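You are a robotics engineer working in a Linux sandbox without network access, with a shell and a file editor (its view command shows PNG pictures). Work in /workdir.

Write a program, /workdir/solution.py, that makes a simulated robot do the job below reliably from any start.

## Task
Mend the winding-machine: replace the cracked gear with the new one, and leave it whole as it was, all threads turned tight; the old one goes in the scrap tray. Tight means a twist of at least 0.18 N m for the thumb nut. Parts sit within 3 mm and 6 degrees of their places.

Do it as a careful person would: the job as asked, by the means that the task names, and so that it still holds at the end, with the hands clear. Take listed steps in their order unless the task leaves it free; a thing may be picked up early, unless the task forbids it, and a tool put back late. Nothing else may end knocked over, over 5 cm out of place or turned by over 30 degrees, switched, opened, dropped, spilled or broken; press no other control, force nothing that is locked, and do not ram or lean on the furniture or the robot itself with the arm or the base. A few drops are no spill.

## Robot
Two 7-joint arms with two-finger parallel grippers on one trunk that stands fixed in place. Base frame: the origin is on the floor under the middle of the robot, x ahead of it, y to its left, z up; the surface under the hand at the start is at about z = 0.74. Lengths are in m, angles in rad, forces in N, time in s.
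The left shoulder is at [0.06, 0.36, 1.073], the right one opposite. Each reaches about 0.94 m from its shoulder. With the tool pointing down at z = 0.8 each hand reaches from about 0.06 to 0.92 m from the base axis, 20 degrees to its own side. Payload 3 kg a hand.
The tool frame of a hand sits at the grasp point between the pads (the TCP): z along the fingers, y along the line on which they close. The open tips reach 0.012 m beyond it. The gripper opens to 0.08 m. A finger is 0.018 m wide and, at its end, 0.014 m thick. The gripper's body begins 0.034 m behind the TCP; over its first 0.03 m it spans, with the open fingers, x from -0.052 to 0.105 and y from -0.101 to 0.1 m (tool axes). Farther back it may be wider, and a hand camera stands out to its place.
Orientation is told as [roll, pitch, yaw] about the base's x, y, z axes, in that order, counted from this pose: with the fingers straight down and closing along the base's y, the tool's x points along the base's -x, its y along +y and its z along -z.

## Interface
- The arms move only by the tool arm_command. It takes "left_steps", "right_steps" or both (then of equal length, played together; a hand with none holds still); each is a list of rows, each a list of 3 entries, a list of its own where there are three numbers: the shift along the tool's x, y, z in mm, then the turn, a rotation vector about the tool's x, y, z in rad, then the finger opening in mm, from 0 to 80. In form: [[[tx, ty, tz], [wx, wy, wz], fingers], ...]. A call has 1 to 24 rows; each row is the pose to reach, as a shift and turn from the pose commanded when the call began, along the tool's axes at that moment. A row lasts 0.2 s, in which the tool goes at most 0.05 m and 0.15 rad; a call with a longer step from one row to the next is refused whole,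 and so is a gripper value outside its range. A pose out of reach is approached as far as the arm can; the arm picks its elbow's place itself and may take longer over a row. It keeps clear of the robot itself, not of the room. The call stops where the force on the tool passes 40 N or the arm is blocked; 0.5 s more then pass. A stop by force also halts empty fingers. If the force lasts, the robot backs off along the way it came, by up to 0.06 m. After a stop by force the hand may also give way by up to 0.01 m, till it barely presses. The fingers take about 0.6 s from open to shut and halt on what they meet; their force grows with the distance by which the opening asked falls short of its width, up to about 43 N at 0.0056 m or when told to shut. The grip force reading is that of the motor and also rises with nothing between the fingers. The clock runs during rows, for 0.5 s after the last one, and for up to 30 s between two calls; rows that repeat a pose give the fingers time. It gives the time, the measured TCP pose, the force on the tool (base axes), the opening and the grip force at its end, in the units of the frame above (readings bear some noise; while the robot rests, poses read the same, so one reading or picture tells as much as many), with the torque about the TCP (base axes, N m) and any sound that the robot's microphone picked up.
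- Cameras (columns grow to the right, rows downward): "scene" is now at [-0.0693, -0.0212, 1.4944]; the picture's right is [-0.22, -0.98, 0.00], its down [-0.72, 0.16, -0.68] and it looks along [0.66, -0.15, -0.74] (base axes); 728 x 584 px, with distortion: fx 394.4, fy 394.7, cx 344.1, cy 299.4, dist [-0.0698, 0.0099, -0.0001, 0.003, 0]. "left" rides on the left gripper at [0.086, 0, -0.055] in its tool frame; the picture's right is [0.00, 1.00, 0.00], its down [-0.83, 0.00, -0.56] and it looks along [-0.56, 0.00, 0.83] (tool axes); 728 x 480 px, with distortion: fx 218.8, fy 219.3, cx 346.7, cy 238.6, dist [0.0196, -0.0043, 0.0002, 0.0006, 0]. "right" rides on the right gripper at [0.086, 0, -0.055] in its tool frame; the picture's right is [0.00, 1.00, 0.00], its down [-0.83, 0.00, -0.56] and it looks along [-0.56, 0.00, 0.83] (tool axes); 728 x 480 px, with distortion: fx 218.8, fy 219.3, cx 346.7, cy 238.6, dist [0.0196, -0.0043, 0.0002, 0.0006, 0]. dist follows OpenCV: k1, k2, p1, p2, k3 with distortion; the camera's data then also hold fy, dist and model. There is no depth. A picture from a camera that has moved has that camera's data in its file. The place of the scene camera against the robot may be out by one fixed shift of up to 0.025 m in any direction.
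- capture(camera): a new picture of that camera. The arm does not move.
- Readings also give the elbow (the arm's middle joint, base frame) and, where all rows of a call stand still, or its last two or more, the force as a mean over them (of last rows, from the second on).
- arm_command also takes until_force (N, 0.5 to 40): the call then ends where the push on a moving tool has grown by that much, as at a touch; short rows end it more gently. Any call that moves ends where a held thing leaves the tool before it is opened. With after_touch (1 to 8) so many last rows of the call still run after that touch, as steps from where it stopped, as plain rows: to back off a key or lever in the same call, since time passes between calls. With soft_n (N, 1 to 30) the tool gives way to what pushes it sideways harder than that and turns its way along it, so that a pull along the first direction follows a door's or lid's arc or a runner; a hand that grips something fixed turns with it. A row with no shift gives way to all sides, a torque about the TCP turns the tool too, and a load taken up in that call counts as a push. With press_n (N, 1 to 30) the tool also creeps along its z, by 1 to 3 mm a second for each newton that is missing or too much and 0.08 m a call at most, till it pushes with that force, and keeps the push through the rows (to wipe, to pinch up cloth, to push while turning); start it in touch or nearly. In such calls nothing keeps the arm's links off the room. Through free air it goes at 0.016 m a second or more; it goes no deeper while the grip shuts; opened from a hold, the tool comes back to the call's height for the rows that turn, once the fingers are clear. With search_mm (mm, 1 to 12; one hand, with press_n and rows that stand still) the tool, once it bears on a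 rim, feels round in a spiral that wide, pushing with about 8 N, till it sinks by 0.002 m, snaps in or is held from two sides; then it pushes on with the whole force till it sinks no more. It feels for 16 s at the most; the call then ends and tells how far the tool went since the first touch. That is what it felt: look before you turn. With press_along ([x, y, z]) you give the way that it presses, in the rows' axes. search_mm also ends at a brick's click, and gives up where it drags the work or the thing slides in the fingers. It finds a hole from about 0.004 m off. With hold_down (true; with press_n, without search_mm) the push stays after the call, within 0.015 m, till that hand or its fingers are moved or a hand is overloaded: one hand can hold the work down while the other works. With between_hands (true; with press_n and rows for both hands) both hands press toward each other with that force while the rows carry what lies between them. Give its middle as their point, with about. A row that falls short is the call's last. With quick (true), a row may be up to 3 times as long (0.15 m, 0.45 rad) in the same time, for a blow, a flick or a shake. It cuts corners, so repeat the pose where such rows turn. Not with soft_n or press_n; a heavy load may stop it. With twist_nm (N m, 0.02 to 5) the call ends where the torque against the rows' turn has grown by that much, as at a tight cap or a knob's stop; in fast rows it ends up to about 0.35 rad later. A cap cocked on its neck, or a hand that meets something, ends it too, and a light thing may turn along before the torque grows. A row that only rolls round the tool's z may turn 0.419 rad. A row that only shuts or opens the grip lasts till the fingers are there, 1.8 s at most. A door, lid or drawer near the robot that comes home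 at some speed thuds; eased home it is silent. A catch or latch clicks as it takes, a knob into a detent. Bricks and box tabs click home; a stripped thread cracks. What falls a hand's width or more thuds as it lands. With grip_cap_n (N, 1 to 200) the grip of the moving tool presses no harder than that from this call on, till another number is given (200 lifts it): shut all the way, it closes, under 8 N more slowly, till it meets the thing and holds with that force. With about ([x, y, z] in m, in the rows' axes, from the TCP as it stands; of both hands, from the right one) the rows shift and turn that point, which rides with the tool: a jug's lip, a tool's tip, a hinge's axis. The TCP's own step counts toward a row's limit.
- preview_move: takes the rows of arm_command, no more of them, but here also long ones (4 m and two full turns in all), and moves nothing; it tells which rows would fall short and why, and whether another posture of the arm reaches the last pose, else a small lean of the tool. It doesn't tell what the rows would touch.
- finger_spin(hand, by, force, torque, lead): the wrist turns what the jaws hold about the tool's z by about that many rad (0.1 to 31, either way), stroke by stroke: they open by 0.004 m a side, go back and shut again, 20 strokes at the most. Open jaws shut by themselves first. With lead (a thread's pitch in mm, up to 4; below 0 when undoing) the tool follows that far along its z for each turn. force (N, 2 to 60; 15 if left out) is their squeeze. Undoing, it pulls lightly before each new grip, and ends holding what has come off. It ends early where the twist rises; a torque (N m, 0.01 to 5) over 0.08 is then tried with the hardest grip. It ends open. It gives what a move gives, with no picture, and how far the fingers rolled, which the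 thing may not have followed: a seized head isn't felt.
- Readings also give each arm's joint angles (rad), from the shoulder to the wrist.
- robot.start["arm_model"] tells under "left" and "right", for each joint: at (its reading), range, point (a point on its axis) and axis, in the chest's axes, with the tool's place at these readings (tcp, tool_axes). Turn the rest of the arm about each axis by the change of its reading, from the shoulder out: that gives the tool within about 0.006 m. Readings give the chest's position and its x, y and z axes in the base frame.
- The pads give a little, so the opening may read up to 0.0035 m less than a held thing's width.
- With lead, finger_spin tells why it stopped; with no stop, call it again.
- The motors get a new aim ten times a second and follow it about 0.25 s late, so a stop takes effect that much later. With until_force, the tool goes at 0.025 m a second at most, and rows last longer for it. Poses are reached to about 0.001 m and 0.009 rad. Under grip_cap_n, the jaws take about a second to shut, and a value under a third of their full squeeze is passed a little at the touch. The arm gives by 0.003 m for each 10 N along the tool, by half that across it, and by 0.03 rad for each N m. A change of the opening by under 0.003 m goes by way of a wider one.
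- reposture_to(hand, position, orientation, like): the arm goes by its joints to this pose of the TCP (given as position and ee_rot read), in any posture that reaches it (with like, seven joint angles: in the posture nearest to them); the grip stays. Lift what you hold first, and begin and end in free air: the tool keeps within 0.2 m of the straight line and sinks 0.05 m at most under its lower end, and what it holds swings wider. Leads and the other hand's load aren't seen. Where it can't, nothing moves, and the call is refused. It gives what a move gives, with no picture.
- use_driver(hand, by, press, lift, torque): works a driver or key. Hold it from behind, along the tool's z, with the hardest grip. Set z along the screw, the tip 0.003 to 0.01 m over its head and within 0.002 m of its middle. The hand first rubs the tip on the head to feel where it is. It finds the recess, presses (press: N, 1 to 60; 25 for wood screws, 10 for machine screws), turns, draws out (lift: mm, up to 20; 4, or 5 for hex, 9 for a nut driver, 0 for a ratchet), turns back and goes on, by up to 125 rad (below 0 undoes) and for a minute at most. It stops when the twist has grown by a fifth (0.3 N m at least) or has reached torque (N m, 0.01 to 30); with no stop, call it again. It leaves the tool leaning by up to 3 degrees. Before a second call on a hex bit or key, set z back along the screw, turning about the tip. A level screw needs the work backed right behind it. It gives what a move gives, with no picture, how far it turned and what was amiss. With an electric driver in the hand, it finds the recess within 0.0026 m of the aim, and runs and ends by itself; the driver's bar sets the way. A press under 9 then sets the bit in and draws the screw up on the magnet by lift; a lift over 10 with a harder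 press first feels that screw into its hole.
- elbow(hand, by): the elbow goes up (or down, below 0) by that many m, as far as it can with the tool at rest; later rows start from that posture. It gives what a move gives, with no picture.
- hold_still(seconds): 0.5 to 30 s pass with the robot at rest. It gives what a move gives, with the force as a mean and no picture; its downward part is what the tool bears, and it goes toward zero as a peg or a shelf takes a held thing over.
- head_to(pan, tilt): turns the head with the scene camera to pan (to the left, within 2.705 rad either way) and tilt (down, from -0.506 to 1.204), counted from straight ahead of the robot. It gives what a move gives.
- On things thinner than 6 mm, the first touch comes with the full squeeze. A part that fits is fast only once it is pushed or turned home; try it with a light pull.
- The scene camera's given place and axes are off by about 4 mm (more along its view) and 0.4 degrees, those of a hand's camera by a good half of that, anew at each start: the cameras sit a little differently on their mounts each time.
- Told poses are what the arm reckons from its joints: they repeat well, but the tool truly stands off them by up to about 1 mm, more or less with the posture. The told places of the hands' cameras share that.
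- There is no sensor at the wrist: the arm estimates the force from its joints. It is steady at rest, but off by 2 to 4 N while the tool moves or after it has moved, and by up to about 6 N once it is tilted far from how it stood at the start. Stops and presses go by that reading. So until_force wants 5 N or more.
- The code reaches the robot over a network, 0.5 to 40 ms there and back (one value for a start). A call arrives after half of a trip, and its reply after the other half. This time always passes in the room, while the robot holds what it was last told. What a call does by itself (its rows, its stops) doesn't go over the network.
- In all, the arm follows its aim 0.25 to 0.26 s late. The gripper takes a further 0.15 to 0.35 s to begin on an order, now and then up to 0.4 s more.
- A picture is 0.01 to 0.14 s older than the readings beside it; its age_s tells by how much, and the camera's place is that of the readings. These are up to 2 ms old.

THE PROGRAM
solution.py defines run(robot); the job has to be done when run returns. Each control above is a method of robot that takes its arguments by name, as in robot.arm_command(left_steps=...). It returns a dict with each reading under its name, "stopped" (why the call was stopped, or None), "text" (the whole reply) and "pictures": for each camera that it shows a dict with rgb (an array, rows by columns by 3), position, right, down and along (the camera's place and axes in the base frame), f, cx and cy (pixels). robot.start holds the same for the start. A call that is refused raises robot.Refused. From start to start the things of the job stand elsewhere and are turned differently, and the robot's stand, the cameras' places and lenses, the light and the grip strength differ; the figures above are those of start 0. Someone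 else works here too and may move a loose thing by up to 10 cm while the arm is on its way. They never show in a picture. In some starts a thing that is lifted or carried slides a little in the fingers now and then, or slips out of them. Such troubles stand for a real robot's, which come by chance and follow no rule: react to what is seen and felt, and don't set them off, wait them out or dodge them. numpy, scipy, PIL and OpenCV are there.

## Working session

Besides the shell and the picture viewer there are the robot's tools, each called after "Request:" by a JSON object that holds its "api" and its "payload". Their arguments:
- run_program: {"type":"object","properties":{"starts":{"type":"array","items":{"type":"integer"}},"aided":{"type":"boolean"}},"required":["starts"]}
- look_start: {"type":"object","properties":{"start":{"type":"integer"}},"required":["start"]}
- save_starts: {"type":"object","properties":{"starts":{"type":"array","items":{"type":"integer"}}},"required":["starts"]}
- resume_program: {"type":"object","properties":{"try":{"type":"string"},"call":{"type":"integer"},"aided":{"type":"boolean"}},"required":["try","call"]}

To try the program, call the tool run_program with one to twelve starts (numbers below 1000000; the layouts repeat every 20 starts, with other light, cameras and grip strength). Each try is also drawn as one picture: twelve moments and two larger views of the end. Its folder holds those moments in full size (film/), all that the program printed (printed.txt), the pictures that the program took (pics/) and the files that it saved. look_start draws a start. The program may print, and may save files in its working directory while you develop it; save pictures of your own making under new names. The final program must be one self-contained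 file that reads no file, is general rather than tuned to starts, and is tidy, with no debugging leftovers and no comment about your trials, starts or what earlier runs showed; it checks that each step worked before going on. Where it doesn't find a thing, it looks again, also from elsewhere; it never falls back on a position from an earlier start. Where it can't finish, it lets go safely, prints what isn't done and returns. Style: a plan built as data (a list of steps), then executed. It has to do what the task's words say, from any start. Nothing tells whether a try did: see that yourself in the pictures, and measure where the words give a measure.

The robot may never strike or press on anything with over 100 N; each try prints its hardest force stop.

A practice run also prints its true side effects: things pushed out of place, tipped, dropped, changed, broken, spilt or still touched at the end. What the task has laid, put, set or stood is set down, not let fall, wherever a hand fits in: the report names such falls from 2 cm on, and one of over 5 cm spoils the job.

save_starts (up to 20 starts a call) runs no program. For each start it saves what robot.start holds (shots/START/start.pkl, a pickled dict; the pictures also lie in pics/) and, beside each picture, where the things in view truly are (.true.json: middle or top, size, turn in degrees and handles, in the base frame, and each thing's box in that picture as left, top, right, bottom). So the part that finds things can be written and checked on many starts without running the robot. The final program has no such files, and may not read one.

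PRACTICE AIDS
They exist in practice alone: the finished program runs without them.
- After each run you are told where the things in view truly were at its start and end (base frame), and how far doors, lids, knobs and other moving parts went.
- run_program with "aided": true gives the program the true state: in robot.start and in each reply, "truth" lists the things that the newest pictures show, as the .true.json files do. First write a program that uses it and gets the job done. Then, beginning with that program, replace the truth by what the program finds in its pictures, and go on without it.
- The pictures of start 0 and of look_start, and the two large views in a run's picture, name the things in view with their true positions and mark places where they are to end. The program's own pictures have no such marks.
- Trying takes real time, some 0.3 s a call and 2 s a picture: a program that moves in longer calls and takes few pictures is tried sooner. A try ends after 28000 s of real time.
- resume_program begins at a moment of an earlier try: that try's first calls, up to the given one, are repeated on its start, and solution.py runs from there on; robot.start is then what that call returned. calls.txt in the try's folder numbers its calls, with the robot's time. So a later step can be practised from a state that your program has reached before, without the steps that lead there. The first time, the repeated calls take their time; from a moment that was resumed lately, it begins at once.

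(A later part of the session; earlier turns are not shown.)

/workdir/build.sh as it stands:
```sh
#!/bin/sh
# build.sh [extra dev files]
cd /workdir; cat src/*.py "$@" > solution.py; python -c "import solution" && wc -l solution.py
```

Request:
{"api": "run_program", "payload": {"starts": [230,233,225,223], "aided": true}}

```text
start 230: the program ran to its end; ended at 975 s after 641 calls; force stops 0; side effects: none; picture: runs/029_start230/film.png
truly, at the start (base frame, m): pinion middle [0.485, -0.143, 0.786], turned -75.0 degrees; gear middle [0.472, -0.368, 0.768], turned -81.0 degrees; gear bridge middle [0.485, -0.1, 0.787], turned -90.0 degrees; crank middle [0.471, -0.062, 0.813], turned 150.0 degrees; winding cone middle [0.485, -0.143, 0.834], turned -75.0 degrees; axle cap middle [0.485, -0.07, 0.811], turned -90.0 degrees; thumb nut middle [0.485, 0.0, 0.799], turned -90.0 degrees; thumb nut middle [0.485, -0.2, 0.799], turned -90.0 degrees; cracked gear middle [0.488, -0.07, 0.786], turned -90.0 degrees; scrap tray top [0.51, 0.235, 0.755], turned -90.0 degrees; winder leaflet middle [0.767, -0.176, 0.873], turned -94.0 degrees; scrap tray middle [0.51, 0.235, 0.761], turned -90.0 degrees; winder base middle [0.485, -0.1, 0.782], turned -90.0 degrees; project board middle [0.445, -0.1, 0.745], turned -90.0 degrees
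truly, at the end (base frame, m): pinion middle [0.483, -0.143, 0.786], turned -80.0 degrees; gear middle [0.483, -0.07, 0.786], turned -90.0 degrees; gear bridge middle [0.483, -0.101, 0.787], turned -91.0 degrees; crank middle [0.47, -0.062, 0.813], turned 150.0 degrees; winding cone middle [0.483, -0.143, 0.834], turned -77.0 degrees; axle cap middle [0.483, -0.071, 0.811], turned -91.0 degrees; thumb nut middle [0.483, -0.001, 0.799], turned 176.0 degrees; thumb nut middle [0.483, -0.201, 0.799], turned -153.0 degrees; cracked gear middle [0.513, 0.235, 0.772], turned -90.0 degrees; scrap tray top [0.51, 0.235, 0.755], turned -90.0 degrees; yellow t-shirt middle [0.623, -0.671, 0.772], its own corners (two of the hem, then the upper outer ends) [[0.544, -0.676, 0.741], [0.616, -0.667, 0.741], [0.672, -0.769, 0.741], [0.568, -0.594, 0.741]], the middle of its top edge [0.707, -0.693, 0.745], 20% lying open
scrap cracked gear: the cracked gear is not in the fingers
fit cone: the cone does not come free
The winder is mended.

start 233: the program ran to its end; ended at 874 s after 587 calls; force stops 0; side effects: none; picture: runs/029_start233/film.png
truly, at the start (base frame, m): pinion middle [0.685, -0.093, 0.786], turned -75.0 degrees; gear middle [0.682, -0.276, 0.768], turned -152.0 degrees; gear bridge middle [0.685, -0.05, 0.787], turned -90.0 degrees; crank middle [0.671, -0.012, 0.813], turned 150.0 degrees; winding cone middle [0.685, -0.093, 0.834], turned -75.0 degrees; axle cap middle [0.685, -0.02, 0.811], turned -90.0 degrees; thumb nut middle [0.685, 0.05, 0.799], turned -90.0 degrees; thumb nut middle [0.685, -0.15, 0.799], turned -90.0 degrees; cracked gear middle [0.688, -0.02, 0.786], turned -90.0 degrees; scrap tray top [0.71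, 0.285, 0.755], turned -90.0 degrees; scrap tray middle [0.71, 0.285, 0.761], turned -90.0 degrees; winder base middle [0.685, -0.05, 0.782], turned -90.0 degrees; project board middle [0.645, -0.05, 0.745], turned -90.0 degrees
truly, at the end (base frame, m): pinion middle [0.685, -0.094, 0.786], turned -72.0 degrees; gear middle [0.684, -0.021, 0.786], turned -150.0 degrees; gear bridge middle [0.685, -0.051, 0.787], turned -90.0 degrees; crank middle [0.67, -0.012, 0.813], turned 147.0 degrees; winding cone middle [0.685, -0.094, 0.834], turned -72.0 degrees; axle cap middle [0.684, -0.021, 0.811], turned -90.0 degrees; thumb nut middle [0.684, 0.049, 0.799], turned -167.0 degrees; thumb nut middle [0.685, -0.151, 0.799], turned -152.0 degrees; cracked gear middle [0.713, 0.286, 0.772], turned -90.0 degrees; scrap tray top [0.71, 0.285, 0.755], turned -90.0 degrees
The winder is mended.

start 225: the program ran to its end; ended at 856 s after 588 calls; force stops 0; side effects: none; picture: runs/029_start225/film.png
truly, at the start (base frame, m): pinion middle [0.535, -0.243, 0.786], turned -75.0 degrees; gear middle [0.589, -0.434, 0.768], turned -61.0 degrees; gear bridge middle [0.535, -0.2, 0.787], turned -90.0 degrees; crank middle [0.521, -0.162, 0.813], turned 150.0 degrees; winding cone middle [0.535, -0.243, 0.834], turned -75.0 degrees; axle cap middle [0.535, -0.17, 0.811], turned -90.0 degrees; thumb nut middle [0.535, -0.1, 0.799], turned -90.0 degrees; thumb nut middle [0.535, -0.3, 0.799], turned -90.0 degrees; cracked gear middle [0.538, -0.17, 0.786], turned -90.0 degrees; scrap tray top [0.56, 0.135, 0.755], turned -90.0 degrees; scrap tray middle [0.56, 0.135, 0.761], turned -90.0 degrees; winder base middle [0.535, -0.2, 0.782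], turned -90.0 degrees; project board middle [0.495, -0.2, 0.745], turned -90.0 degrees; winder leaflet middle [0.819, -0.22, 0.873], turned -81.0 degrees
truly, at the end (base frame, m): pinion middle [0.534, -0.244, 0.786], turned -78.0 degrees; gear middle [0.534, -0.171, 0.786], turned -90.0 degrees; gear bridge middle [0.534, -0.201, 0.787], turned -91.0 degrees; crank middle [0.52, -0.164, 0.813], turned 150.0 degrees; winding cone middle [0.534, -0.243, 0.834], turned -78.0 degrees; axle cap middle [0.534, -0.172, 0.811], turned -89.0 degrees; thumb nut middle [0.534, -0.102, 0.799], turned 78.0 degrees; thumb nut middle [0.533, -0.302, 0.799], turned -141.0 degrees; cracked gear middle [0.564, 0.136, 0.772], turned -90.0 degrees; scrap tray top [0.56, 0.135, 0.755], turned -90.0 degrees
The winder is mended.

start 223: the program ran to its end; ended at 1037 s after 705 calls; force stops 0; side effects: none; picture: runs/029_start223/film.png
truly, at the start (base frame, m): pinion middle [0.635, -0.293, 0.786], turned -75.0 degrees; gear middle [0.639, -0.571, 0.768], turned 121.0 degrees; gear bridge middle [0.635, -0.25, 0.787], turned -90.0 degrees; crank middle [0.621, -0.212, 0.813], turned 150.0 degrees; winding cone middle [0.635, -0.293, 0.834], turned -75.0 degrees; axle cap middle [0.635, -0.22, 0.811], turned -90.0 degrees; thumb nut middle [0.635, -0.15, 0.799], turned -90.0 degrees; thumb nut middle [0.635, -0.35, 0.799], turned -90.0 degrees; cracked gear middle [0.638, -0.22, 0.786], turned -90.0 degrees; scrap tray top [0.66, 0.085, 0.755], turned -90.0 degrees; winder base middle [0.635, -0.25, 0.782], turned -90.0 degrees; project board middle [0.595, -0.25, 0.745], turned -90.0 degrees; scrap tray middle [0.66, 0.085, 0.761], turned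 -90.0 degrees
truly, at the end (base frame, m): pinion middle [0.634, -0.293, 0.786], turned -76.0 degrees; gear middle [0.633, -0.22, 0.786], turned 149.0 degrees; gear bridge middle [0.634, -0.249, 0.787], turned -90.0 degrees; crank middle [0.619, -0.212, 0.813], turned 150.0 degrees; winding cone middle [0.633, -0.292, 0.834], turned -76.0 degrees; axle cap middle [0.633, -0.22, 0.811], turned -90.0 degrees; thumb nut middle [0.633, -0.15, 0.799], turned -168.0 degrees; thumb nut middle [0.634, -0.35, 0.799], turned -133.0 degrees; cracked gear middle [0.664, 0.085, 0.772], turned -90.0 degrees; scrap tray top [0.66, 0.085, 0.755], turned -90.0 degrees
fit bridge: the bridge has slid in the fingers
fit crank: the crank is not in the fingers
fit crank: the crank is not in the fingers
The winder is mended.
```

```bash
cd /workdir && for s in 230 233 225 223; do echo == $s; grep -E "BERTH2 bridge|STANDS bridge|PINCHED bridge|SETBACK" runs/029_start$s/log.txt | cut -c1-170; done; echo; awk '/> fit second nut/{f=1} /> fit crank/{f=0} f' runs/029_start225/log.txt | grep -E "twist_nm|INSERTED|HELD|SIGHT second|-0.35" | sed 's/q \[[^]]*\]//' | cut -c1-250; echo; grep -B8 -A3 "cone does not come free" runs/029_start230/log.txt | sed 's/q \[[^]]*\]//' | cut -c1-230; cat dev/nutphase.py
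```

```text
== 230
 354.9      STANDS bridge False (372.1 -93.7 751.5 y89.9 t0.3)
 377.0      PINCHED bridge w35.5/36.0 o50 tcp [-1.   0.  13.9] hand [ 1 -6 90] tilt 1 CERR [0.2 0.2 0.5] truetilt 0 yaw -90.0
 377.0      BERTH2 bridge (-124.0 -0.7 -0.2 y90.0 t0.1) hand (-124.0 -1.8 13.7 y90.0 t6.1)
 397.6      STANDS bridge True (361.6 -101.5 751.5 y89.8 t0.1)
 430.8      SETBACK the cracked gear is not in the fingers
 908.0      SETBACK the cone does not come free
== 233
 353.5      STANDS bridge False (573.2 -45.1 751.3 y90.1 t0.1)
 375.3      PINCHED bridge w35.3/36.0 o50 tcp [ 0.  0. 14.] hand [ 0  0 90] tilt 0 CERR [0.1 0.2 0.1] truetilt 0 yaw -90.0
 375.3      BERTH2 bridge (-75.7 211.1 0.3 y150.0 t0.2) hand (-75.7 211.1 14.3 y150.0 t0.2)
 401.8      STANDS bridge True (608.4 161.5 751.0 y150.6 t0.1)
== 225
 348.9      STANDS bridge False (421.7 -193.9 751.4 y89.5 t0.3)
 370.5      PINCHED bridge w35.2/36.0 o50 tcp [ 0.  0. 14.] hand [ 0  0 90] tilt 0 CERR [0.1 0.3 0.6] truetilt 0 yaw -90.0
 370.5      BERTH2 bridge (-76.1 210.8 0.0 y150.0 t0.1) hand (-76.1 210.8 14.0 y150.0 t0.1)
 396.7      STANDS bridge True (459.0 11.2 751.2 y149.7 t0.0)
== 223
 353.0      STANDS bridge False (521.7 -242.6 751.0 y90.2 t0.4)
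 374.7      PINCHED bridge w35.3/36.0 o50 tcp [ 0.  0. 14.] hand [ 0  0 90] tilt 0 CERR [-0.1 -0.8  0.6] truetilt 0 yaw -90.0
 374.7      BERTH2 bridge (-76.0 217.5 -0.4 y-0.0 t0.0) hand (-75.9 217.5 13.6 y-0.0 t0.0)
 398.8      STANDS bridge True (557.9 -32.5 751.0 y0.3 t0.1)
 486.4        SETBACK the bridge has slid in the fingers
 487.3      BERTH2 bridge (-116.5 -6.0 -0.2 y90.0 t0.1) hand (-116.5 -6.5 17.3 y89.9 t0.3)
 490.4      BERTH2 bridge (-116.5 -6.0 -0.2 y90.0 t0.1) hand (-116.5 -6.5 17.3 y89.9 t0.3)
 774.1      SETBACK the crank is not in the fingers
 891.4      SETBACK the crank is not in the fingers

 619.9      SIGHT second nut (442.8 -53.2 751.1 y-0.3 t0.0) moved [-0.1 -0.   0. ] share 1.00 ERR [-0.2  0.8  0.1] yaw -9.3 tilt 0
 625.6    HELD second nut w25.0 (0.1 0.0 -15.0 y-0.0 t0.2) ERR [-0.2  0.2  0. ] yaw -11.3 tilt 2
 633.9    INSERTED second nut turn None rel (0.1 -0.1 4.8 y-0.1 t0.1) ERR [-0.1  0.5 -0.9] yaw -12.6 tilt 0
 642.8      . r 12 [-0.   0.   0.7] 4.55 17.2 {'twist_nm': 0.35} -> [ 534.8 -100.6  810.7] [  0.    0.1 -63.2] w25.0 g31 f [-0.4 -0.3 -1.3] tz 0.09   
 652.2      . r 12 [-0.   0.   0.7] 4.55 17.2 {'twist_nm': 0.35} -> [ 534.9 -100.7  809.7] [  0.2   0.1 -70. ] w24.6 g36 f [-0.4  0.6 -0.8] tz 0.15   
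 660.6      . r 12 [-0.   0.   0.7] 4.55 17.2 {'twist_nm': 0.35} -> [ 534.6 -100.8  809.6] [ -0.1   0.  -71.2] w25.0 g36 f [-0.3  0.9 -1.1] tz 0.04   
 669.9      . r 12 [-0.   0.   0.7] 4.55 17.2 {'twist_nm': 0.35} -> [ 534.8 -101.2  808.2] [  0.   0. -71.] w25.3 g31 f [ 0.5  0.5 -1. ] tz 0.05   
 679.4      . r 12 [-0.   0.   0.7] 4.55 17.2 {'twist_nm': 0.35} -> [ 534.8 -101.   808.1] [  0.1   0.1 -71.3] w24.6 g36 f [-1.8  0.8 -1.1] tz 0.04   
 687.4      . r 12 [-0.   0.   0.7] 4.55 17.2 {'twist_nm': 0.35} -> [ 534.6 -100.8  807.5] [ -0.1  -0.1 -72. ] w25.0 g36 f [-0.1  0.3 -0.7] tz 0.05   
 696.2      . r 12 [-0.  0.  0.] 4.55 17.2 {'twist_nm': 0.35} -> [ 534.7 -101.2  806.1] [ -0.1   0.  -71.2] w25.3 g31 f [ 0.5  0.2 -3.8] tz 0.1   
 706.4      . r 12 [-0.  0.  0.] 4.55 17.2 {'twist_nm': 0.35} -> [ 534.6 -101.   806. ] [  0.    0.  -71.7] w24.6 g36 f [ 0.4 -0.1 -6.3] tz -0.13   
 718.8      . r 23 [-0.  0.  0.] 2.20 17.2 {'twist_nm': 0.35} -> [ 534.8 -101.1  806.7] [-0.2 -0.2 -4.5] w25.3 g37 f [-1.1  1.4 -1.2] tz 0.0   
 727.7      . r 23 [-0.   0.   0.4] 2.20 17.2 {'twist_nm': 0.35} -> [ 534.4 -101.2  807.4] [-0.1  0.1 54.8] w24.6 g36 f [-1.  -0.3  0.9] tz 0.13  stopped in row 15 (right hand): the torque grew by the amount asked; the commanded pose is now the measu
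 737.4      . r 23 [-0.  0.  0.] 2.20 17.2 {'twist_nm': 0.35} -> [ 534.3 -101.1  806.8] [ 0.  -0.1 29.9] w25.0 g37 f [ 0.3  0.6 -1.7] tz 0.19  stopped in row 22 (right hand): the torque grew by the amount asked; the commanded pose is now the measured
 744.9      . r 23 [-0.  0.  0.] 2.20 17.2 {'twist_nm': 0.35} -> [ 534.2 -101.2  806.6] [  0.    0.  119.6] w24.6 g36 f [-1.1 -0.7 -1.7] tz 0.1  stopped in row 4 (right hand): the torque grew by the amount asked; the commanded pose is now the measure
 751.5    SIGHT second nut (534.3 -101.0 791.2 y119.7 t0.0) moved [0.1 0.1 0. ] share 1.00 ERR [0.3 1.  0.2] yaw 11.7 tilt 0

 899.3      SIGHT cone (366.0 -268.8 750.9 y-0.1 t0.0) moved [-0.   0.1  0. ] share 0.89 ERR [ 1.   0.2 -0.1] yaw -15.1 tilt 0
 900.2      . r 1 [1.2 0.7 0. ] 0.00 50.0  -> [ 365.4 -268.7  861. ] [-0.4 -0.2  0. ] w50.3 g0 f [-1.5 -2.   1.7] tz 0.0   
 900.9      . r 1 [-0.6 -0.1 -0.3] 0.00 50.0  -> [ 366.8 -269.   861.2] [0.2 0.2 0. ] w50.3 g0 f [-1.4 -1.2  2.1] tz -0.01   
 903.9      . r 11 [ 0.6 -0.  53.3] 0.00 50.0 {'until_force': 12} -> [ 366.  -269.   808.3] [ 0.  -0.2 -0.1] w50.3 g0 f [-2.7 -1.3  3.3] tz -0.13   
 905.6      . r 1 [ 0.  0. -0.] -0.00 22.0 {'grip_cap_n': 200.0} -> [ 365.9 -269.   808.3] [-0.1 -0.2  0. ] w29.6 g39 f [-1.9  0.2  2.3] tz -0.11   
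 905.6    HELD cone w29.6 (-0.2 0.0 -57.4 y0.0 t0.2) ERR [ 0.9 -0.1 -0.1] yaw -15.0 tilt 0
 905.6    > lift
 908.0      . r 4 [ -0.1  -0.  -15.1] 0.00 22.0 {'until_force': 7.0} -> [ 365.1 -268.8  823.4] [ 0.  -0.2 -0.1] w27.4 g39 f [-2.2 -2.9  0.7] tz -0.25  stopped in row 4 (right hand): the force on the tool changed by as much as was 
 908.0      SETBACK the cone does not come free
 908.0  > free_hand
 908.0    > lift
 909.5      . r 5 [ -0.1   0.  -16.9] -0.00 22.0 {'until_force': 7.0} -> [ 365.4 -268.8  840.8] [ 0.  -0.3 -0.1] w27.4 g39 f [-1.5 -3.   1.7] tz -0.15   
import glob,pickle,re,sys,numpy as np
for d in sorted(glob.glob('runs/%s_*'%sys.argv[1])):
    L=open(d+'/log.txt').read().split('\n'); n=0; out=[]
    last=max(glob.glob(d+'/p*.pkl'))
    E=[t for t in pickle.load(open(last,'rb'))['truth'] if t['name']=='thumb nut' and 'centre' in t]
    for l in L:
        m=re.search(r'PIC (\d+)',l)
        if m:n=int(m.group(1))
        if re.search('INHAND .* nut',l):
            p=pickle.load(open(d+'/p%03d.pkl'%n,'rb'))
            T=[t for t in p['truth'] if t['name']=='thumb nut' and 'centre' in t]
            t=min(T,key=lambda t:np.linalg.norm(np.array(t['centre'])-p['at'][:3,3]))
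            e=min(E,key=lambda e:np.linalg.norm(np.array(e['centre'])-p['at'][:3,3]))
            out.append('%5.0f -> %5.0f d %5.0f z %s'%(t['yaw'],e['yaw'],(e['yaw']-t['yaw']+180)%360-180,e['foot_top_z']))
    print(d,*out,sep=' | ')
print(e)
```

```bash
cd /workdir && python dev/nutphase.py 029 | head -4; grep -c HEARD runs/029_start*/log.txt; grep HEARD runs/029_start*/log.txt | sed 's/.*start\([0-9]*\).log.txt: *\([0-9.]*\).*HEARD/\1 \2 HEARD/' | cut -c1-160; awk '/> fit second nut/{f=1} /> fit crank/{f=0} f' runs/029_start225/log.txt | sed 's/q \[[^]]*\]//' | cut -c1-200 | awk '$1>630 && $1<646 || $1>718 && $1<747'; awk '/> fit first nut/{f=1} /> fit second/{f=0} f' runs/029_start225/log.txt | grep -E "twist_nm|INSERTED" | sed 's/q \[[^]]*\]//' | cut -c1-170
```

```text
runs/029_start223 |  -103 ->  -133 d   -30 z [0.791, 0.807] |  -136 ->  -168 d   -32 z [0.791, 0.807]
runs/029_start225 |  -111 ->  -141 d   -30 z [0.791, 0.807] |  -140 ->    78 d  -142 z [0.791, 0.807]
runs/029_start230 |  -121 ->  -153 d   -32 z [0.791, 0.807] |  -149 ->   176 d   -35 z [0.791, 0.807]
runs/029_start233 |  -120 ->  -152 d   -32 z [0.791, 0.807] |  -131 ->  -167 d   -36 z [0.791, 0.807]
runs/029_start223/log.txt:2
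runs/029_start225/log.txt:2
runs/029_start230/log.txt:2
runs/029_start233/log.txt:2
223 76.1 HEARD pop
223 990.4 HEARD snap
225 70.9 HEARD pop
225 798.4 HEARD snap
230 75.2 HEARD pop
230 892.6 HEARD snap
233 77.3 HEARD pop
233 802.6 HEARD snap
 630.6      . r 1 [-0.5  0.5  9.3] -0.00 17.2  -> [ 534.4 -100.   824.4] [ 0.2 -0.1 -0.5] w25.0 g30 f [ 0.5  0.1 -0.9] tz -0.03   
 631.3      . r 1 [-0.3 -0.4  0.1] -0.00 17.2  -> [ 535.3 -100.1  824.4] [ 0.2 -0.1 -0.6] w25.0 g30 f [ 0.6  0.1 -1.1] tz -0.04   
 633.9      . r 18 [ 0.6 -0.4 26.1] -0.00 17.2 {'until_force': 7.0} -> [ 534.8 -100.5  811.1] [ 0.2 -0.1 -0.6] w25.0 g29 f [ 0.8  0.2 -0.5] tz 0.04  stopped in row 10 (right hand): the force on the to
 633.9    INSERTED second nut turn None rel (0.1 -0.1 4.8 y-0.1 t0.1) ERR [-0.1  0.5 -0.9] yaw -12.6 tilt 0
 633.9    > tighten second nut
 635.3      . r 1 [-0.  0. -0.] 0.00 36.0  -> [ 534.8 -100.5  811.1] [ 0.2 -0.1 -0.1] w35.8 g0 f [ 1.2 -0.5 -0.5] tz -0.04   
 637.6      . r 9 [-0.  0. -0.] -3.45 36.0  -> [ 534.3 -100.4  811.1] [   0.2    0.1 -161.9] w35.8 g0 f [ 0.7 -1.3 -1. ] tz 0.04   
 639.5      . r 1 [-0.  0. -0.] -0.00 17.2 {'grip_cap_n': 38.0} -> [ 534.7 -100.8  812.5] [   0.1    0.2 -162.5] w25.0 g31 f [ 0.4  1.9 -1.4] tz -0.11   
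 642.8      . r 12 [-0.   0.   0.7] 4.55 17.2 {'twist_nm': 0.35} -> [ 534.8 -100.6  810.7] [  0.    0.1 -63.2] w25.0 g31 f [-0.4 -0.3 -1.3] tz 0.09   
 644.6      . r 1 [-0.  0. -0.] -0.00 36.0  -> [ 534.7 -100.7  810.5] [  0.    0.1 -63.2] w36.2 g0 f [-0.4 -0.4 -1.6] tz 0.1   
 718.8      . r 23 [-0.  0.  0.] 2.20 17.2 {'twist_nm': 0.35} -> [ 534.8 -101.1  806.7] [-0.2 -0.2 -4.5] w25.3 g37 f [-1.1  1.4 -1.2] tz 0.0   
 719.9      . r 1 [-0.  0. -0.] 0.00 36.0  -> [ 534.8 -101.1  806.8] [-0.2 -0.2 -4.5] w36.2 g0 f [-0.4  1.2 -1.2] tz 0.04   
 721.6      . r 6 [-0.  0. -0.] -2.37 36.0  -> [ 534.5 -100.2  807.6] [ -0.3   0.2 131.8] w36.2 g0 f [-0.1  0.  -0.4] tz 0.0   
 723.3      . r 1 [-0.  0. -0.] 0.00 17.2 {'grip_cap_n': 38.0} -> [ 534.8 -101.2  807.6] [ -0.2   0.1 131.6] w24.6 g36 f [ 1.3  1.1 -1.1] tz 0.06   
 727.7      . r 23 [-0.   0.   0.4] 2.20 17.2 {'twist_nm': 0.35} -> [ 534.4 -101.2  807.4] [-0.1  0.1 54.8] w24.6 g36 f [-1.  -0.3  0.9] tz 0.13  stopped in row 15 (right hand): the torque grew by the
 728.8      . r 1 [ 0.  0. -0.] 0.00 36.0  -> [ 534.5 -101.2  807.4] [-0.1  0.  55.4] w35.8 g0 f [ 1.3 -0.3 -0.7] tz 0.17   
 730.1      . r 4 [-0.  0. -0.] -1.46 36.0  -> [ 534.4 -101.3  807.2] [  0.3   0.1 139.8] w35.8 g0 f [-0.4  0.  -1.3] tz 0.18   
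 731.4      . r 1 [-0.  0. -0.] 0.00 17.2 {'grip_cap_n': 38.0} -> [ 534.4 -100.9  807. ] [  0.2   0.1 139.2] w25.0 g37 f [ 1.7  1.5 -1. ] tz 0.19   
 737.4      . r 23 [-0.  0.  0.] 2.20 17.2 {'twist_nm': 0.35} -> [ 534.3 -101.1  806.8] [ 0.  -0.1 29.9] w25.0 g37 f [ 0.3  0.6 -1.7] tz 0.19  stopped in row 22 (right hand): the torque grew by the am
 739.3      . r 7 [-0.  0.  0.] 0.35 17.2  -> [ 534.3 -101.1  806.8] [ 0.  -0.1 10.1] w25.0 g37 f [-0.6  1.7 -1.4] tz 0.0   
 740.4      . r 1 [-0. -0. -0.] -0.00 36.0  -> [ 534.3 -101.1  806.8] [ 0.  -0.1 10. ] w35.8 g0 f [-0.2  1.  -1.1] tz 0.04   
 742.1      . r 6 [-0.  0. -0.] -2.17 36.0  -> [ 533.7 -100.5  806.9] [ -0.2   0.2 134.6] w35.8 g0 f [ 0.3 -0.8 -1.3] tz -0.03   
 743.2      . r 1 [-0.  0. -0.] 0.00 17.2 {'grip_cap_n': 38.0} -> [ 533.9 -100.8  806.8] [ -0.1   0.1 134.1] w25.3 g31 f [-0.6 -0.5 -0.6] tz 0.11   
 744.9      . r 23 [-0.  0.  0.] 2.20 17.2 {'twist_nm': 0.35} -> [ 534.2 -101.2  806.6] [  0.    0.  119.6] w24.6 g36 f [-1.1 -0.7 -1.7] tz 0.1  stopped in row 4 (right hand): the torque grew by the a
 746.3    . r 1 [-0. -0. -0.] 0.00 36.0  -> [ 534.2 -101.2  806.6] [  0.    0.  119.7] w35.8 g0 f [ 0.6 -0.8 -1.8] tz 0.09   
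 520.1    INSERTED first nut turn None rel (-0.3 0.1 5.0 y-0.0 t0.2) ERR [ 0.1  0.3 -0.5] yaw 16.9 tilt 0
 527.3      . r 12 [-0.   0.   0.7] 4.55 17.2 {'twist_nm': 0.35} -> [ 534.  -299.3  810.4] [  0.    0.1 -95.4] w25.0 g37 f [-3.9  1.  -2. ] tz 0.13   
 536.4      . r 12 [-0.   0.   0.7] 4.55 17.2 {'twist_nm': 0.35} -> [ 533.8 -299.7  810.1] [   0.     0.  -106.8] w24.6 g37 f [ 0.   1.4 -1.2] tz 0.04   
 545.3      . r 12 [-0.   0.   0.7] 4.55 17.2 {'twist_nm': 0.35} -> [ 533.8 -300.   809.2] [   0.1    0.1 -108.4] w25.0 g36 f [-0.5 -0.9 -0.7] tz 0.09   
 554.1      . r 12 [-0.   0.   0.7] 4.55 17.2 {'twist_nm': 0.35} -> [ 534.  -299.7  808.4] [   0.2    0.  -109.1] w25.0 g37 f [ 0.8 -0.2 -1.1] tz 0.05   
 562.9      . r 12 [-0.   0.   0.7] 4.55 17.2 {'twist_nm': 0.35} -> [ 534.  -299.9  807.8] [   0.1    0.1 -108.6] w24.6 g37 f [ 1.4 -0.4 -0.7] tz 0.11   
 570.9      . r 12 [-0.   0.   0.7] 4.55 17.2 {'twist_nm': 0.35} -> [ 533.8 -299.9  807.3] [   0.    0. -109.] w25.0 g37 f [-3.9  0.6 -0.5] tz -0.15   
 579.9      . r 12 [-0.  0.  0.] 4.55 17.2 {'twist_nm': 0.35} -> [ 533.7 -299.8  806.5] [   0.     0.  -108.7] w25.3 g30 f [-3.   0.9 -1.2] tz 0.15   
 587.9      . r 12 [-0.  0.  0.] 4.55 17.2 {'twist_nm': 0.35} -> [ 533.7 -299.9  806.5] [  -0.1    0.2 -108.2] w24.6 g36 f [-4.7 -1.5 -1.6] tz 0.18   
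 598.0      . r 23 [-0.  0.  0.] 2.20 17.2 {'twist_nm': 0.35} -> [ 534.3 -300.4  806.7] [ 0.  -0.1 -3.3] w25.3 g36 f [-1.8 -1.4 -0.5] tz 0.05  stopped in row 17 (right ha
 603.7      . r 23 [-0.  0.  0.] 2.20 17.2 {'twist_nm': 0.35} -> [ 533.5 -300.4  806.5] [ 0.   0.  83.4] w24.6 g36 f [ 0.7  0.6 -1.4] tz -0.04  stopped in row 4 (right ha
 611.4      . r 23 [-0.  0.  0.] 2.20 17.2 {'twist_nm': 0.35} -> [ 533.3 -300.8  806.5] [-0.1  0.2 77.9] w25.0 g37 f [ 2.7  0.5 -0.3] tz -0.03  stopped in row 7 (right ha
```

```bash
cd /workdir && ./build.sh && awk 'length>120' solution.py; cp -r src dev/old/src_030; cp solution.py dev/old/solution_030.py; python -m pyflakes solution.py 2>&1 | head; grep -nE "open\(|pickle|imwrite|truth|import " solution.py
```

```text
1667 solution.py
python3.13: No module named pyflakes
10:import copy
11:from dataclasses import dataclass
12:from functools import cached_property, lru_cache
13:from itertools import product
15:import cv2
16:import numpy as np
17:from scipy.ndimage import uniform_filter
18:from scipy.spatial import ConvexHull, cKDTree
19:from scipy.spatial.transform import Rotation
```

Request:
{"api": "run_program", "payload": {"starts": [234,235,236,237,238,239,240,241,243,244,246,250]}}

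```text
start 234: the program ran to its end; ended at 823 s after 611 calls; force stops 0; side effects: none; picture: runs/030_start234/film.png
truly, at the start (base frame, m): pinion middle [0.685, -0.193, 0.786], turned -75.0 degrees; gear middle [0.663, -0.445, 0.768], turned 90.0 degrees; gear bridge middle [0.685, -0.15, 0.787], turned -90.0 degrees; crank middle [0.671, -0.112, 0.813], turned 150.0 degrees; winding cone middle [0.685, -0.193, 0.834], turned -75.0 degrees; axle cap middle [0.685, -0.12, 0.811], turned -90.0 degrees; thumb nut middle [0.685, -0.05, 0.799], turned -90.0 degrees; thumb nut middle [0.685, -0.25, 0.799], turned -90.0 degrees; cracked gear middle [0.688, -0.12, 0.786], turned -90.0 degrees; scrap tray top [0.71, 0.185, 0.755], turned -90.0 degrees; winder base middle [0.685, -0.15, 0.782], turned -90.0 degrees; project board middle [0.645, -0.15, 0.745], turned -90.0 degrees; scrap tray middle [0.71, 0.185, 0.761], turned -90.0 degrees
truly, at the end (base frame, m): pinion middle [0.684, -0.194, 0.786], turned -79.0 degrees; gear middle [0.684, -0.12, 0.786], turned 90.0 degrees; gear bridge middle [0.684, -0.15, 0.787], turned -90.0 degrees; crank middle [0.67, -0.112, 0.813], turned 149.0 degrees; winding cone middle [0.684, -0.194, 0.834], turned -77.0 degrees; axle cap middle [0.684, -0.121, 0.811], turned -107.0 degrees; thumb nut middle [0.684, -0.051, 0.799], turned -169.0 degrees; thumb nut middle [0.684, -0.251, 0.799], turned -137.0 degrees; cracked gear middle [0.712, 0.187, 0.772], turned -30.0 degrees; scrap tray top [0.71, 0.185, 0.755], turned -90.0 degrees
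The winder is mended.

start 235: the program ran to its end; ended at 936 s after 652 calls; force stops 0; side effects: none; picture: runs/030_start235/film.png
truly, at the start (base frame, m): pinion middle [0.635, -0.293, 0.786], turned -75.0 degrees; gear middle [0.565, -0.461, 0.768], turned -103.0 degrees; gear bridge middle [0.635, -0.25, 0.787], turned -90.0 degrees; crank middle [0.621, -0.212, 0.813], turned 150.0 degrees; winding cone middle [0.635, -0.293, 0.834], turned -75.0 degrees; axle cap middle [0.635, -0.22, 0.811], turned -90.0 degrees; thumb nut middle [0.635, -0.15, 0.799], turned -90.0 degrees; thumb nut middle [0.635, -0.35, 0.799], turned -90.0 degrees; cracked gear middle [0.638, -0.22, 0.786], turned -90.0 degrees; scrap tray top [0.66, 0.085, 0.755], turned -90.0 degrees; project board middle [0.595, -0.25, 0.745], turned -90.0 degrees; winder base middle [0.635, -0.25, 0.782], turned -90.0 degrees; scrap tray middle [0.66, 0.085, 0.761], turned -90.0 degrees
truly, at the end (base frame, m): pinion middle [0.633, -0.293, 0.786], turned -74.0 degrees; gear middle [0.633, -0.22, 0.786], turned -91.0 degrees; gear bridge middle [0.633, -0.251, 0.787], turned -90.0 degrees; crank middle [0.619, -0.212, 0.813], turned 150.0 degrees; winding cone middle [0.632, -0.293, 0.834], turned -75.0 degrees; axle cap middle [0.633, -0.22, 0.811], turned -90.0 degrees; thumb nut middle [0.633, -0.15, 0.799], turned -168.0 degrees; thumb nut middle [0.633, -0.35, 0.799], turned -137.0 degrees; cracked gear middle [0.664, 0.086, 0.772], turned -90.0 degrees; scrap tray top [0.66, 0.085, 0.755], turned -90.0 degrees
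scrap cracked gear: the cracked gear is not in the fingers
fit bridge: the bridge leaves no room for the hand
The winder is mended.

start 236: the program ran to its end; ended at 781 s after 577 calls; force stops 0; side effects: none; picture: runs/030_start236/film.png
truly, at the start (base frame, m): pinion middle [0.585, -0.293, 0.786], turned -75.0 degrees; gear middle [0.541, -0.554, 0.768], turned -155.0 degrees; gear bridge middle [0.585, -0.25, 0.787], turned -90.0 degrees; crank middle [0.571, -0.212, 0.813], turned 150.0 degrees; winding cone middle [0.585, -0.293, 0.834], turned -75.0 degrees; axle cap middle [0.585, -0.22, 0.811], turned -90.0 degrees; thumb nut middle [0.585, -0.15, 0.799], turned -90.0 degrees; thumb nut middle [0.585, -0.35, 0.799], turned -90.0 degrees; cracked gear middle [0.588, -0.22, 0.786], turned -90.0 degrees; scrap tray top [0.61, 0.085, 0.755], turned -90.0 degrees; winder base middle [0.585, -0.25, 0.782], turned -90.0 degrees; project board middle [0.545, -0.25, 0.745], turned -90.0 degrees; scrap tray middle [0.61, 0.085, 0.761], turned -90.0 degrees
truly, at the end (base frame, m): pinion middle [0.584, -0.293, 0.786], turned -76.0 degrees; gear middle [0.584, -0.22, 0.786], turned -150.0 degrees; gear bridge middle [0.585, -0.251, 0.787], turned -90.0 degrees; crank middle [0.57, -0.212, 0.813], turned 150.0 degrees; winding cone middle [0.584, -0.294, 0.834], turned -74.0 degrees; axle cap middle [0.584, -0.22, 0.811], turned -88.0 degrees; thumb nut middle [0.583, -0.15, 0.799], turned -166.0 degrees; thumb nut middle [0.584, -0.35, 0.799], turned -140.0 degrees; cracked gear middle [0.613, 0.086, 0.772], turned -90.0 degrees; scrap tray top [0.61, 0.085, 0.755], turned -90.0 degrees
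fit crank: the crank is not in the fingers
The winder is mended.

start 237: the program ran to its end; ended at 810 s after 595 calls; force stops 0; side effects: none; picture: runs/030_start237/film.png
truly, at the start (base frame, m): pinion middle [0.685, -0.193, 0.786], turned -75.0 degrees; gear middle [0.701, -0.456, 0.768], turned -3.0 degrees; gear bridge middle [0.685, -0.15, 0.787], turned -90.0 degrees; crank middle [0.671, -0.112, 0.813], turned 150.0 degrees; winding cone middle [0.685, -0.193, 0.834], turned -75.0 degrees; axle cap middle [0.685, -0.12, 0.811], turned -90.0 degrees; thumb nut middle [0.685, -0.05, 0.799], turned -90.0 degrees; thumb nut middle [0.685, -0.25, 0.799], turned -90.0 degrees; cracked gear middle [0.688, -0.12, 0.786], turned -90.0 degrees; scrap tray top [0.71, 0.185, 0.755], turned -90.0 degrees; scrap tray middle [0.71, 0.185, 0.761], turned -90.0 degrees; winder base middle [0.685, -0.15, 0.782], turned -90.0 degrees; project board middle [0.645, -0.15, 0.745], turned -90.0 degrees
truly, at the end (base frame, m): pinion middle [0.684, -0.193, 0.786], turned -80.0 degrees; gear middle [0.684, -0.121, 0.786], turned -30.0 degrees; gear bridge middle [0.685, -0.151, 0.787], turned -90.0 degrees; crank middle [0.67, -0.113, 0.813], turned 150.0 degrees; winding cone middle [0.684, -0.193, 0.834], turned -79.0 degrees; axle cap middle [0.685, -0.121, 0.811], turned -89.0 degrees; thumb nut middle [0.685, -0.051, 0.799], turned -157.0 degrees; thumb nut middle [0.684, -0.251, 0.799], turned -139.0 degrees; cracked gear middle [0.715, 0.185, 0.772], turned -90.0 degrees; scrap tray top [0.71, 0.185, 0.755], turned -90.0 degrees
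The winder is mended.

start 238: the program ran to its end; ended at 786 s after 567 calls; force stops 0; side effects: none; picture: runs/030_start238/film.png
truly, at the start (base frame, m): pinion middle [0.635, -0.193, 0.786], turned -75.0 degrees; gear middle [0.651, -0.441, 0.768], turned 152.0 degrees; gear bridge middle [0.635, -0.15, 0.787], turned -90.0 degrees; crank middle [0.621, -0.112, 0.813], turned 150.0 degrees; winding cone middle [0.635, -0.193, 0.834], turned -75.0 degrees; axle cap middle [0.635, -0.12, 0.811], turned -90.0 degrees; thumb nut middle [0.635, -0.05, 0.799], turned -90.0 degrees; thumb nut middle [0.635, -0.25, 0.799], turned -90.0 degrees; cracked gear middle [0.638, -0.12, 0.786], turned -90.0 degrees; scrap tray top [0.66, 0.185, 0.755], turned -90.0 degrees; scrap tray middle [0.66, 0.185, 0.761], turned -90.0 degrees; winder base middle [0.635, -0.15, 0.782], turned -90.0 degrees; project board middle [0.595, -0.15, 0.745], turned -90.0 degrees; winder leaflet middle [0.894, -0.122, 0.873], turned -86.0 degrees
truly, at the end (base frame, m): pinion middle [0.635, -0.193, 0.786], turned -78.0 degrees; gear middle [0.636, -0.12, 0.786], turned 150.0 degrees; gear bridge middle [0.635, -0.15, 0.787], turned -90.0 degrees; crank middle [0.622, -0.111, 0.813], turned 149.0 degrees; winding cone middle [0.635, -0.193, 0.834], turned -76.0 degrees; axle cap middle [0.635, -0.12, 0.811], turned -71.0 degrees; thumb nut middle [0.636, -0.05, 0.799], turned -158.0 degrees; thumb nut middle [0.635, -0.25, 0.799], turned -141.0 degrees; cracked gear middle [0.664, 0.186, 0.772], turned -90.0 degrees; scrap tray top [0.66, 0.185, 0.755], turned -90.0 degrees
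The winder is mended.

start 239: the program ran to its end; ended at 1024 s after 672 calls; force stops 0; side effects: none; picture: runs/030_start239/film.png
truly, at the start (base frame, m): pinion middle [0.635, -0.193, 0.786], turned -75.0 degrees; gear middle [0.596, -0.387, 0.768], turned -112.0 degrees; gear bridge middle [0.635, -0.15, 0.787], turned -90.0 degrees; crank middle [0.621, -0.112, 0.813], turned 150.0 degrees; winding cone middle [0.635, -0.193, 0.834], turned -75.0 degrees; axle cap middle [0.635, -0.12, 0.811], turned -90.0 degrees; thumb nut middle [0.635, -0.05, 0.799], turned -90.0 degrees; thumb nut middle [0.635, -0.25, 0.799], turned -90.0 degrees; cracked gear middle [0.638, -0.12, 0.786], turned -90.0 degrees; scrap tray top [0.66, 0.185, 0.755], turned -90.0 degrees; scrap tray middle [0.66, 0.185, 0.761], turned -90.0 degrees; project board middle [0.595, -0.15, 0.745], turned -90.0 degrees; winder base middle [0.635, -0.15, 0.782], turned -90.0 degrees
truly, at the end (base frame, m): pinion middle [0.634, -0.193, 0.786], turned -78.0 degrees; gear middle [0.634, -0.12, 0.786], turned -90.0 degrees; gear bridge middle [0.634, -0.151, 0.787], turned -90.0 degrees; crank middle [0.62, -0.112, 0.813], turned 150.0 degrees; winding cone middle [0.634, -0.193, 0.834], turned -79.0 degrees; axle cap middle [0.634, -0.121, 0.811], turned -91.0 degrees; thumb nut middle [0.635, -0.051, 0.799], turned -178.0 degrees; thumb nut middle [0.634, -0.251, 0.799], turned -142.0 degrees; cracked gear middle [0.664, 0.185, 0.772], turned -90.0 degrees; scrap tray top [0.66, 0.185, 0.755], turned -90.0 degrees
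fit new gear: the new gear is not in the fingers
fit new gear: the new gear is not in the fingers
fit new gear: the new gear has slid in the fingers
The winder is mended.

start 240: the program ran to its end; ended at 780 s after 565 calls; force stops 0; side effects: none; picture: runs/030_start240/film.png
truly, at the start (base frame, m): pinion middle [0.585, -0.193, 0.786], turned -75.0 degrees; gear middle [0.586, -0.483, 0.768], turned 34.0 degrees; gear bridge middle [0.585, -0.15, 0.787], turned -90.0 degrees; crank middle [0.571, -0.112, 0.813], turned 150.0 degrees; winding cone middle [0.585, -0.193, 0.834], turned -75.0 degrees; axle cap middle [0.585, -0.12, 0.811], turned -90.0 degrees; thumb nut middle [0.585, -0.05, 0.799], turned -90.0 degrees; thumb nut middle [0.585, -0.25, 0.799], turned -90.0 degrees; cracked gear middle [0.588, -0.12, 0.786], turned -90.0 degrees; scrap tray top [0.61, 0.185, 0.755], turned -90.0 degrees; scrap tray middle [0.61, 0.185, 0.761], turned -90.0 degrees; winder base middle [0.585, -0.15, 0.782], turned -90.0 degrees; project board middle [0.545, -0.15, 0.745], turned -90.0 degrees; winder leaflet middle [0.842, -0.149, 0.873], turned -87.0 degrees
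truly, at the end (base frame, m): pinion middle [0.584, -0.193, 0.786], turned -77.0 degrees; gear middle [0.584, -0.12, 0.786], turned 30.0 degrees; gear bridge middle [0.584, -0.151, 0.787], turned -90.0 degrees; crank middle [0.57, -0.112, 0.813], turned 151.0 degrees; winding cone middle [0.584, -0.193, 0.834], turned -77.0 degrees; axle cap middle [0.584, -0.12, 0.811], turned -90.0 degrees; thumb nut middle [0.584, -0.05, 0.799], turned -167.0 degrees; thumb nut middle [0.584, -0.25, 0.799], turned -145.0 degrees; cracked gear middle [0.614, 0.186, 0.772], turned -90.0 degrees; scrap tray top [0.61, 0.185, 0.755], turned -90.0 degrees
The winder is mended.

start 241: the program ran to its end; ended at 779 s after 579 calls; force stops 0; side effects: none; picture: runs/030_start241/film.png
truly, at the start (base frame, m): pinion middle [0.535, -0.143, 0.786], turned -75.0 degrees; gear middle [0.481, -0.346, 0.768], turned -9.0 degrees; gear bridge middle [0.535, -0.1, 0.787], turned -90.0 degrees; crank middle [0.521, -0.062, 0.813], turned 150.0 degrees; winding cone middle [0.535, -0.143, 0.834], turned -75.0 degrees; axle cap middle [0.535, -0.07, 0.811], turned -90.0 degrees; thumb nut middle [0.535, 0.0, 0.799], turned -90.0 degrees; thumb nut middle [0.535, -0.2, 0.799], turned -90.0 degrees; cracked gear middle [0.538, -0.07, 0.786], turned -90.0 degrees; scrap tray top [0.56, 0.235, 0.755], turned -90.0 degrees; scrap tray middle [0.56, 0.235, 0.761], turned -90.0 degrees; winder base middle [0.535, -0.1, 0.782], turned -90.0 degrees; winder leaflet middle [0.795, -0.115, 0.873], turned -94.0 degrees; project board middle [0.495, -0.1, 0.745], turned -90.0 degrees; yellow t-shirt middle [0.673, -0.671, 0.772], its own corners (two of the hem, then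 the upper outer ends) [[0.594, -0.676, 0.741], [0.666, -0.667, 0.741], [0.722, -0.769, 0.741], [0.618, -0.594, 0.741]], the middle of its top edge [0.757, -0.693, 0.745], 20% lying open
truly, at the end (base frame, m): pinion middle [0.534, -0.143, 0.786], turned -76.0 degrees; gear middle [0.534, -0.07, 0.786], turned -90.0 degrees; gear bridge middle [0.534, -0.1, 0.787], turned -90.0 degrees; crank middle [0.52, -0.063, 0.813], turned 150.0 degrees; winding cone middle [0.534, -0.143, 0.834], turned -76.0 degrees; axle cap middle [0.534, -0.071, 0.811], turned -91.0 degrees; thumb nut middle [0.535, -0.001, 0.799], turned -169.0 degrees; thumb nut middle [0.533, -0.201, 0.799], turned -152.0 degrees; cracked gear middle [0.564, 0.236, 0.772], turned -90.0 degrees; scrap tray top [0.56, 0.235, 0.755], turned -90.0 degrees; yellow t-shirt middle [0.673, -0.671, 0.772], its own corners (two of the hem, then the upper outer ends) [[0.594, -0.676, 0.741], [0.666, -0.667, 0.741], [0.722, -0.769, 0.741], [0.618, -0.594, 0.741]], the middle of its top edge [0.757, -0.693, 0.745], 20% lying open
The winder is mended.

start 243: the program ran to its end; ended at 786 s after 562 calls; force stops 0; side effects: none; picture: runs/030_start243/film.png
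truly, at the start (base frame, m): pinion middle [0.635, -0.293, 0.786], turned -75.0 degrees; gear middle [0.639, -0.571, 0.768], turned 121.0 degrees; gear bridge middle [0.635, -0.25, 0.787], turned -90.0 degrees; crank middle [0.621, -0.212, 0.813], turned 150.0 degrees; winding cone middle [0.635, -0.293, 0.834], turned -75.0 degrees; axle cap middle [0.635, -0.22, 0.811], turned -90.0 degrees; thumb nut middle [0.635, -0.15, 0.799], turned -90.0 degrees; thumb nut middle [0.635, -0.35, 0.799], turned -90.0 degrees; cracked gear middle [0.638, -0.22, 0.786], turned -90.0 degrees; scrap tray top [0.66, 0.085, 0.755], turned -90.0 degrees; project board middle [0.595, -0.25, 0.745], turned -90.0 degrees; winder base middle [0.635, -0.25, 0.782], turned -90.0 degrees; scrap tray middle [0.66, 0.085, 0.761], turned -90.0 degrees
truly, at the end (base frame, m): pinion middle [0.634, -0.291, 0.786], turned -79.0 degrees; gear middle [0.634, -0.218, 0.786], turned 151.0 degrees; gear bridge middle [0.634, -0.249, 0.787], turned -90.0 degrees; crank middle [0.62, -0.211, 0.813], turned 151.0 degrees; winding cone middle [0.634, -0.291, 0.834], turned -79.0 degrees; axle cap middle [0.634, -0.219, 0.811], turned -90.0 degrees; thumb nut middle [0.634, -0.149, 0.799], turned -155.0 degrees; thumb nut middle [0.634, -0.349, 0.799], turned -151.0 degrees; cracked gear middle [0.664, 0.084, 0.772], turned -90.0 degrees; scrap tray top [0.661, 0.085, 0.755], turned -90.0 degrees
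The winder is mended.

start 244: the program ran to its end; ended at 749 s after 556 calls; force stops 0; side effects: none; picture: runs/030_start244/film.png
truly, at the start (base frame, m): pinion middle [0.485, -0.193, 0.786], turned -75.0 degrees; gear middle [0.441, -0.372, 0.768], turned -19.0 degrees; gear bridge middle [0.485, -0.15, 0.787], turned -90.0 degrees; crank middle [0.471, -0.112, 0.813], turned 150.0 degrees; winding cone middle [0.485, -0.193, 0.834], turned -75.0 degrees; axle cap middle [0.485, -0.12, 0.811], turned -90.0 degrees; thumb nut middle [0.485, -0.05, 0.799], turned -90.0 degrees; thumb nut middle [0.485, -0.25, 0.799], turned -90.0 degrees; cracked gear middle [0.488, -0.12, 0.786], turned -90.0 degrees; scrap tray top [0.51, 0.185, 0.755], turned -90.0 degrees; scrap tray middle [0.51, 0.185, 0.761], turned -90.0 degrees; winder base middle [0.485, -0.15, 0.782], turned -90.0 degrees; project board middle [0.445, -0.15, 0.745], turned -90.0 degrees; winder leaflet middle [0.779, -0.142, 0.873], turned -86.0 degrees
truly, at the end (base frame, m): pinion middle [0.485, -0.194, 0.786], turned -76.0 degrees; gear middle [0.485, -0.121, 0.786], turned -30.0 degrees; gear bridge middle [0.485, -0.152, 0.787], turned -90.0 degrees; crank middle [0.471, -0.113, 0.813], turned 150.0 degrees; winding cone middle [0.484, -0.194, 0.834], turned -75.0 degrees; axle cap middle [0.485, -0.121, 0.811], turned -90.0 degrees; thumb nut middle [0.485, -0.051, 0.799], turned 174.0 degrees; thumb nut middle [0.485, -0.251, 0.799], turned -154.0 degrees; cracked gear middle [0.514, 0.185, 0.772], turned -90.0 degrees; scrap tray top [0.51, 0.185, 0.755], turned -90.0 degrees; yellow t-shirt middle [0.623, -0.721, 0.772], its own corners (two of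 the hem, then the upper outer ends) [[0.544, -0.726, 0.741], [0.616, -0.717, 0.741], [0.672, -0.819, 0.741], [0.568, -0.644, 0.741]], the middle of its top edge [0.707, -0.743, 0.745], 20% lying open
The winder is mended.

start 246: the program ran to its end; ended at 940 s after 645 calls; force stops 0; side effects: none; picture: runs/030_start246/film.png
truly, at the start (base frame, m): pinion middle [0.635, -0.093, 0.786], turned -75.0 degrees; gear middle [0.692, -0.332, 0.768], turned 139.0 degrees; gear bridge middle [0.635, -0.05, 0.787], turned -90.0 degrees; crank middle [0.621, -0.012, 0.813], turned 150.0 degrees; winding cone middle [0.635, -0.093, 0.834], turned -75.0 degrees; axle cap middle [0.635, -0.02, 0.811], turned -90.0 degrees; thumb nut middle [0.635, 0.05, 0.799], turned -90.0 degrees; thumb nut middle [0.635, -0.15, 0.799], turned -90.0 degrees; cracked gear middle [0.638, -0.02, 0.786], turned -90.0 degrees; scrap tray top [0.66, 0.285, 0.755], turned -90.0 degrees; scrap tray middle [0.66, 0.285, 0.761], turned -90.0 degrees; winder base middle [0.635, -0.05, 0.782], turned -90.0 degrees; project board middle [0.595, -0.05, 0.745], turned -90.0 degrees
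truly, at the end (base frame, m): pinion middle [0.634, -0.093, 0.786], turned -77.0 degrees; gear middle [0.634, -0.021, 0.786], turned 151.0 degrees; gear bridge middle [0.633, -0.051, 0.787], turned -90.0 degrees; crank middle [0.62, -0.013, 0.813], turned 151.0 degrees; winding cone middle [0.634, -0.093, 0.834], turned -78.0 degrees; axle cap middle [0.634, -0.021, 0.811], turned -90.0 degrees; thumb nut middle [0.634, 0.049, 0.799], turned -167.0 degrees; thumb nut middle [0.635, -0.151, 0.799], turned -155.0 degrees; cracked gear middle [0.663, 0.285, 0.772], turned -90.0 degrees; scrap tray top [0.66, 0.285, 0.755], turned -90.0 degrees
fit bridge: the bridge is not in the fingers
fit bridge: the bridge is not in the fingers
The winder is mended.

start 250: the program ran to its end; ended at 753 s after 553 calls; force stops 0; side effects: none; picture: runs/030_start250/film.png
truly, at the start (base frame, m): pinion middle [0.485, -0.143, 0.786], turned -75.0 degrees; gear middle [0.472, -0.368, 0.768], turned -81.0 degrees; gear bridge middle [0.485, -0.1, 0.787], turned -90.0 degrees; crank middle [0.471, -0.062, 0.813], turned 150.0 degrees; winding cone middle [0.485, -0.143, 0.834], turned -75.0 degrees; axle cap middle [0.485, -0.07, 0.811], turned -90.0 degrees; thumb nut middle [0.485, 0.0, 0.799], turned -90.0 degrees; thumb nut middle [0.485, -0.2, 0.799], turned -90.0 degrees; cracked gear middle [0.488, -0.07, 0.786], turned -90.0 degrees; scrap tray top [0.51, 0.235, 0.755], turned -90.0 degrees; scrap tray middle [0.51, 0.235, 0.761], turned -90.0 degrees; winder base middle [0.485, -0.1, 0.782], turned -90.0 degrees; project board middle [0.445, -0.1, 0.745], turned -90.0 degrees; winder leaflet middle [0.767, -0.176, 0.873], turned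 -94.0 degrees
truly, at the end (base frame, m): pinion middle [0.484, -0.144, 0.786], turned -80.0 degrees; gear middle [0.485, -0.071, 0.786], turned -90.0 degrees; gear bridge middle [0.485, -0.101, 0.787], turned -90.0 degrees; crank middle [0.471, -0.063, 0.813], turned 149.0 degrees; winding cone middle [0.483, -0.144, 0.834], turned -80.0 degrees; axle cap middle [0.485, -0.071, 0.811], turned -90.0 degrees; thumb nut middle [0.485, -0.001, 0.799], turned -177.0 degrees; thumb nut middle [0.484, -0.201, 0.799], turned -165.0 degrees; cracked gear middle [0.514, 0.235, 0.772], turned -90.0 degrees; scrap tray top [0.51, 0.235, 0.755], turned -90.0 degrees; yellow t-shirt middle [0.623, -0.671, 0.772], its own corners (two of the hem, then the upper outer ends) [[0.544, -0.676, 0.741], [0.616, -0.667, 0.741], [0.672, -0.769, 0.741], [0.568, -0.594, 0.741]], the middle of its top edge [0.707, -0.693, 0.745], 20% lying open
The winder is mended.
```

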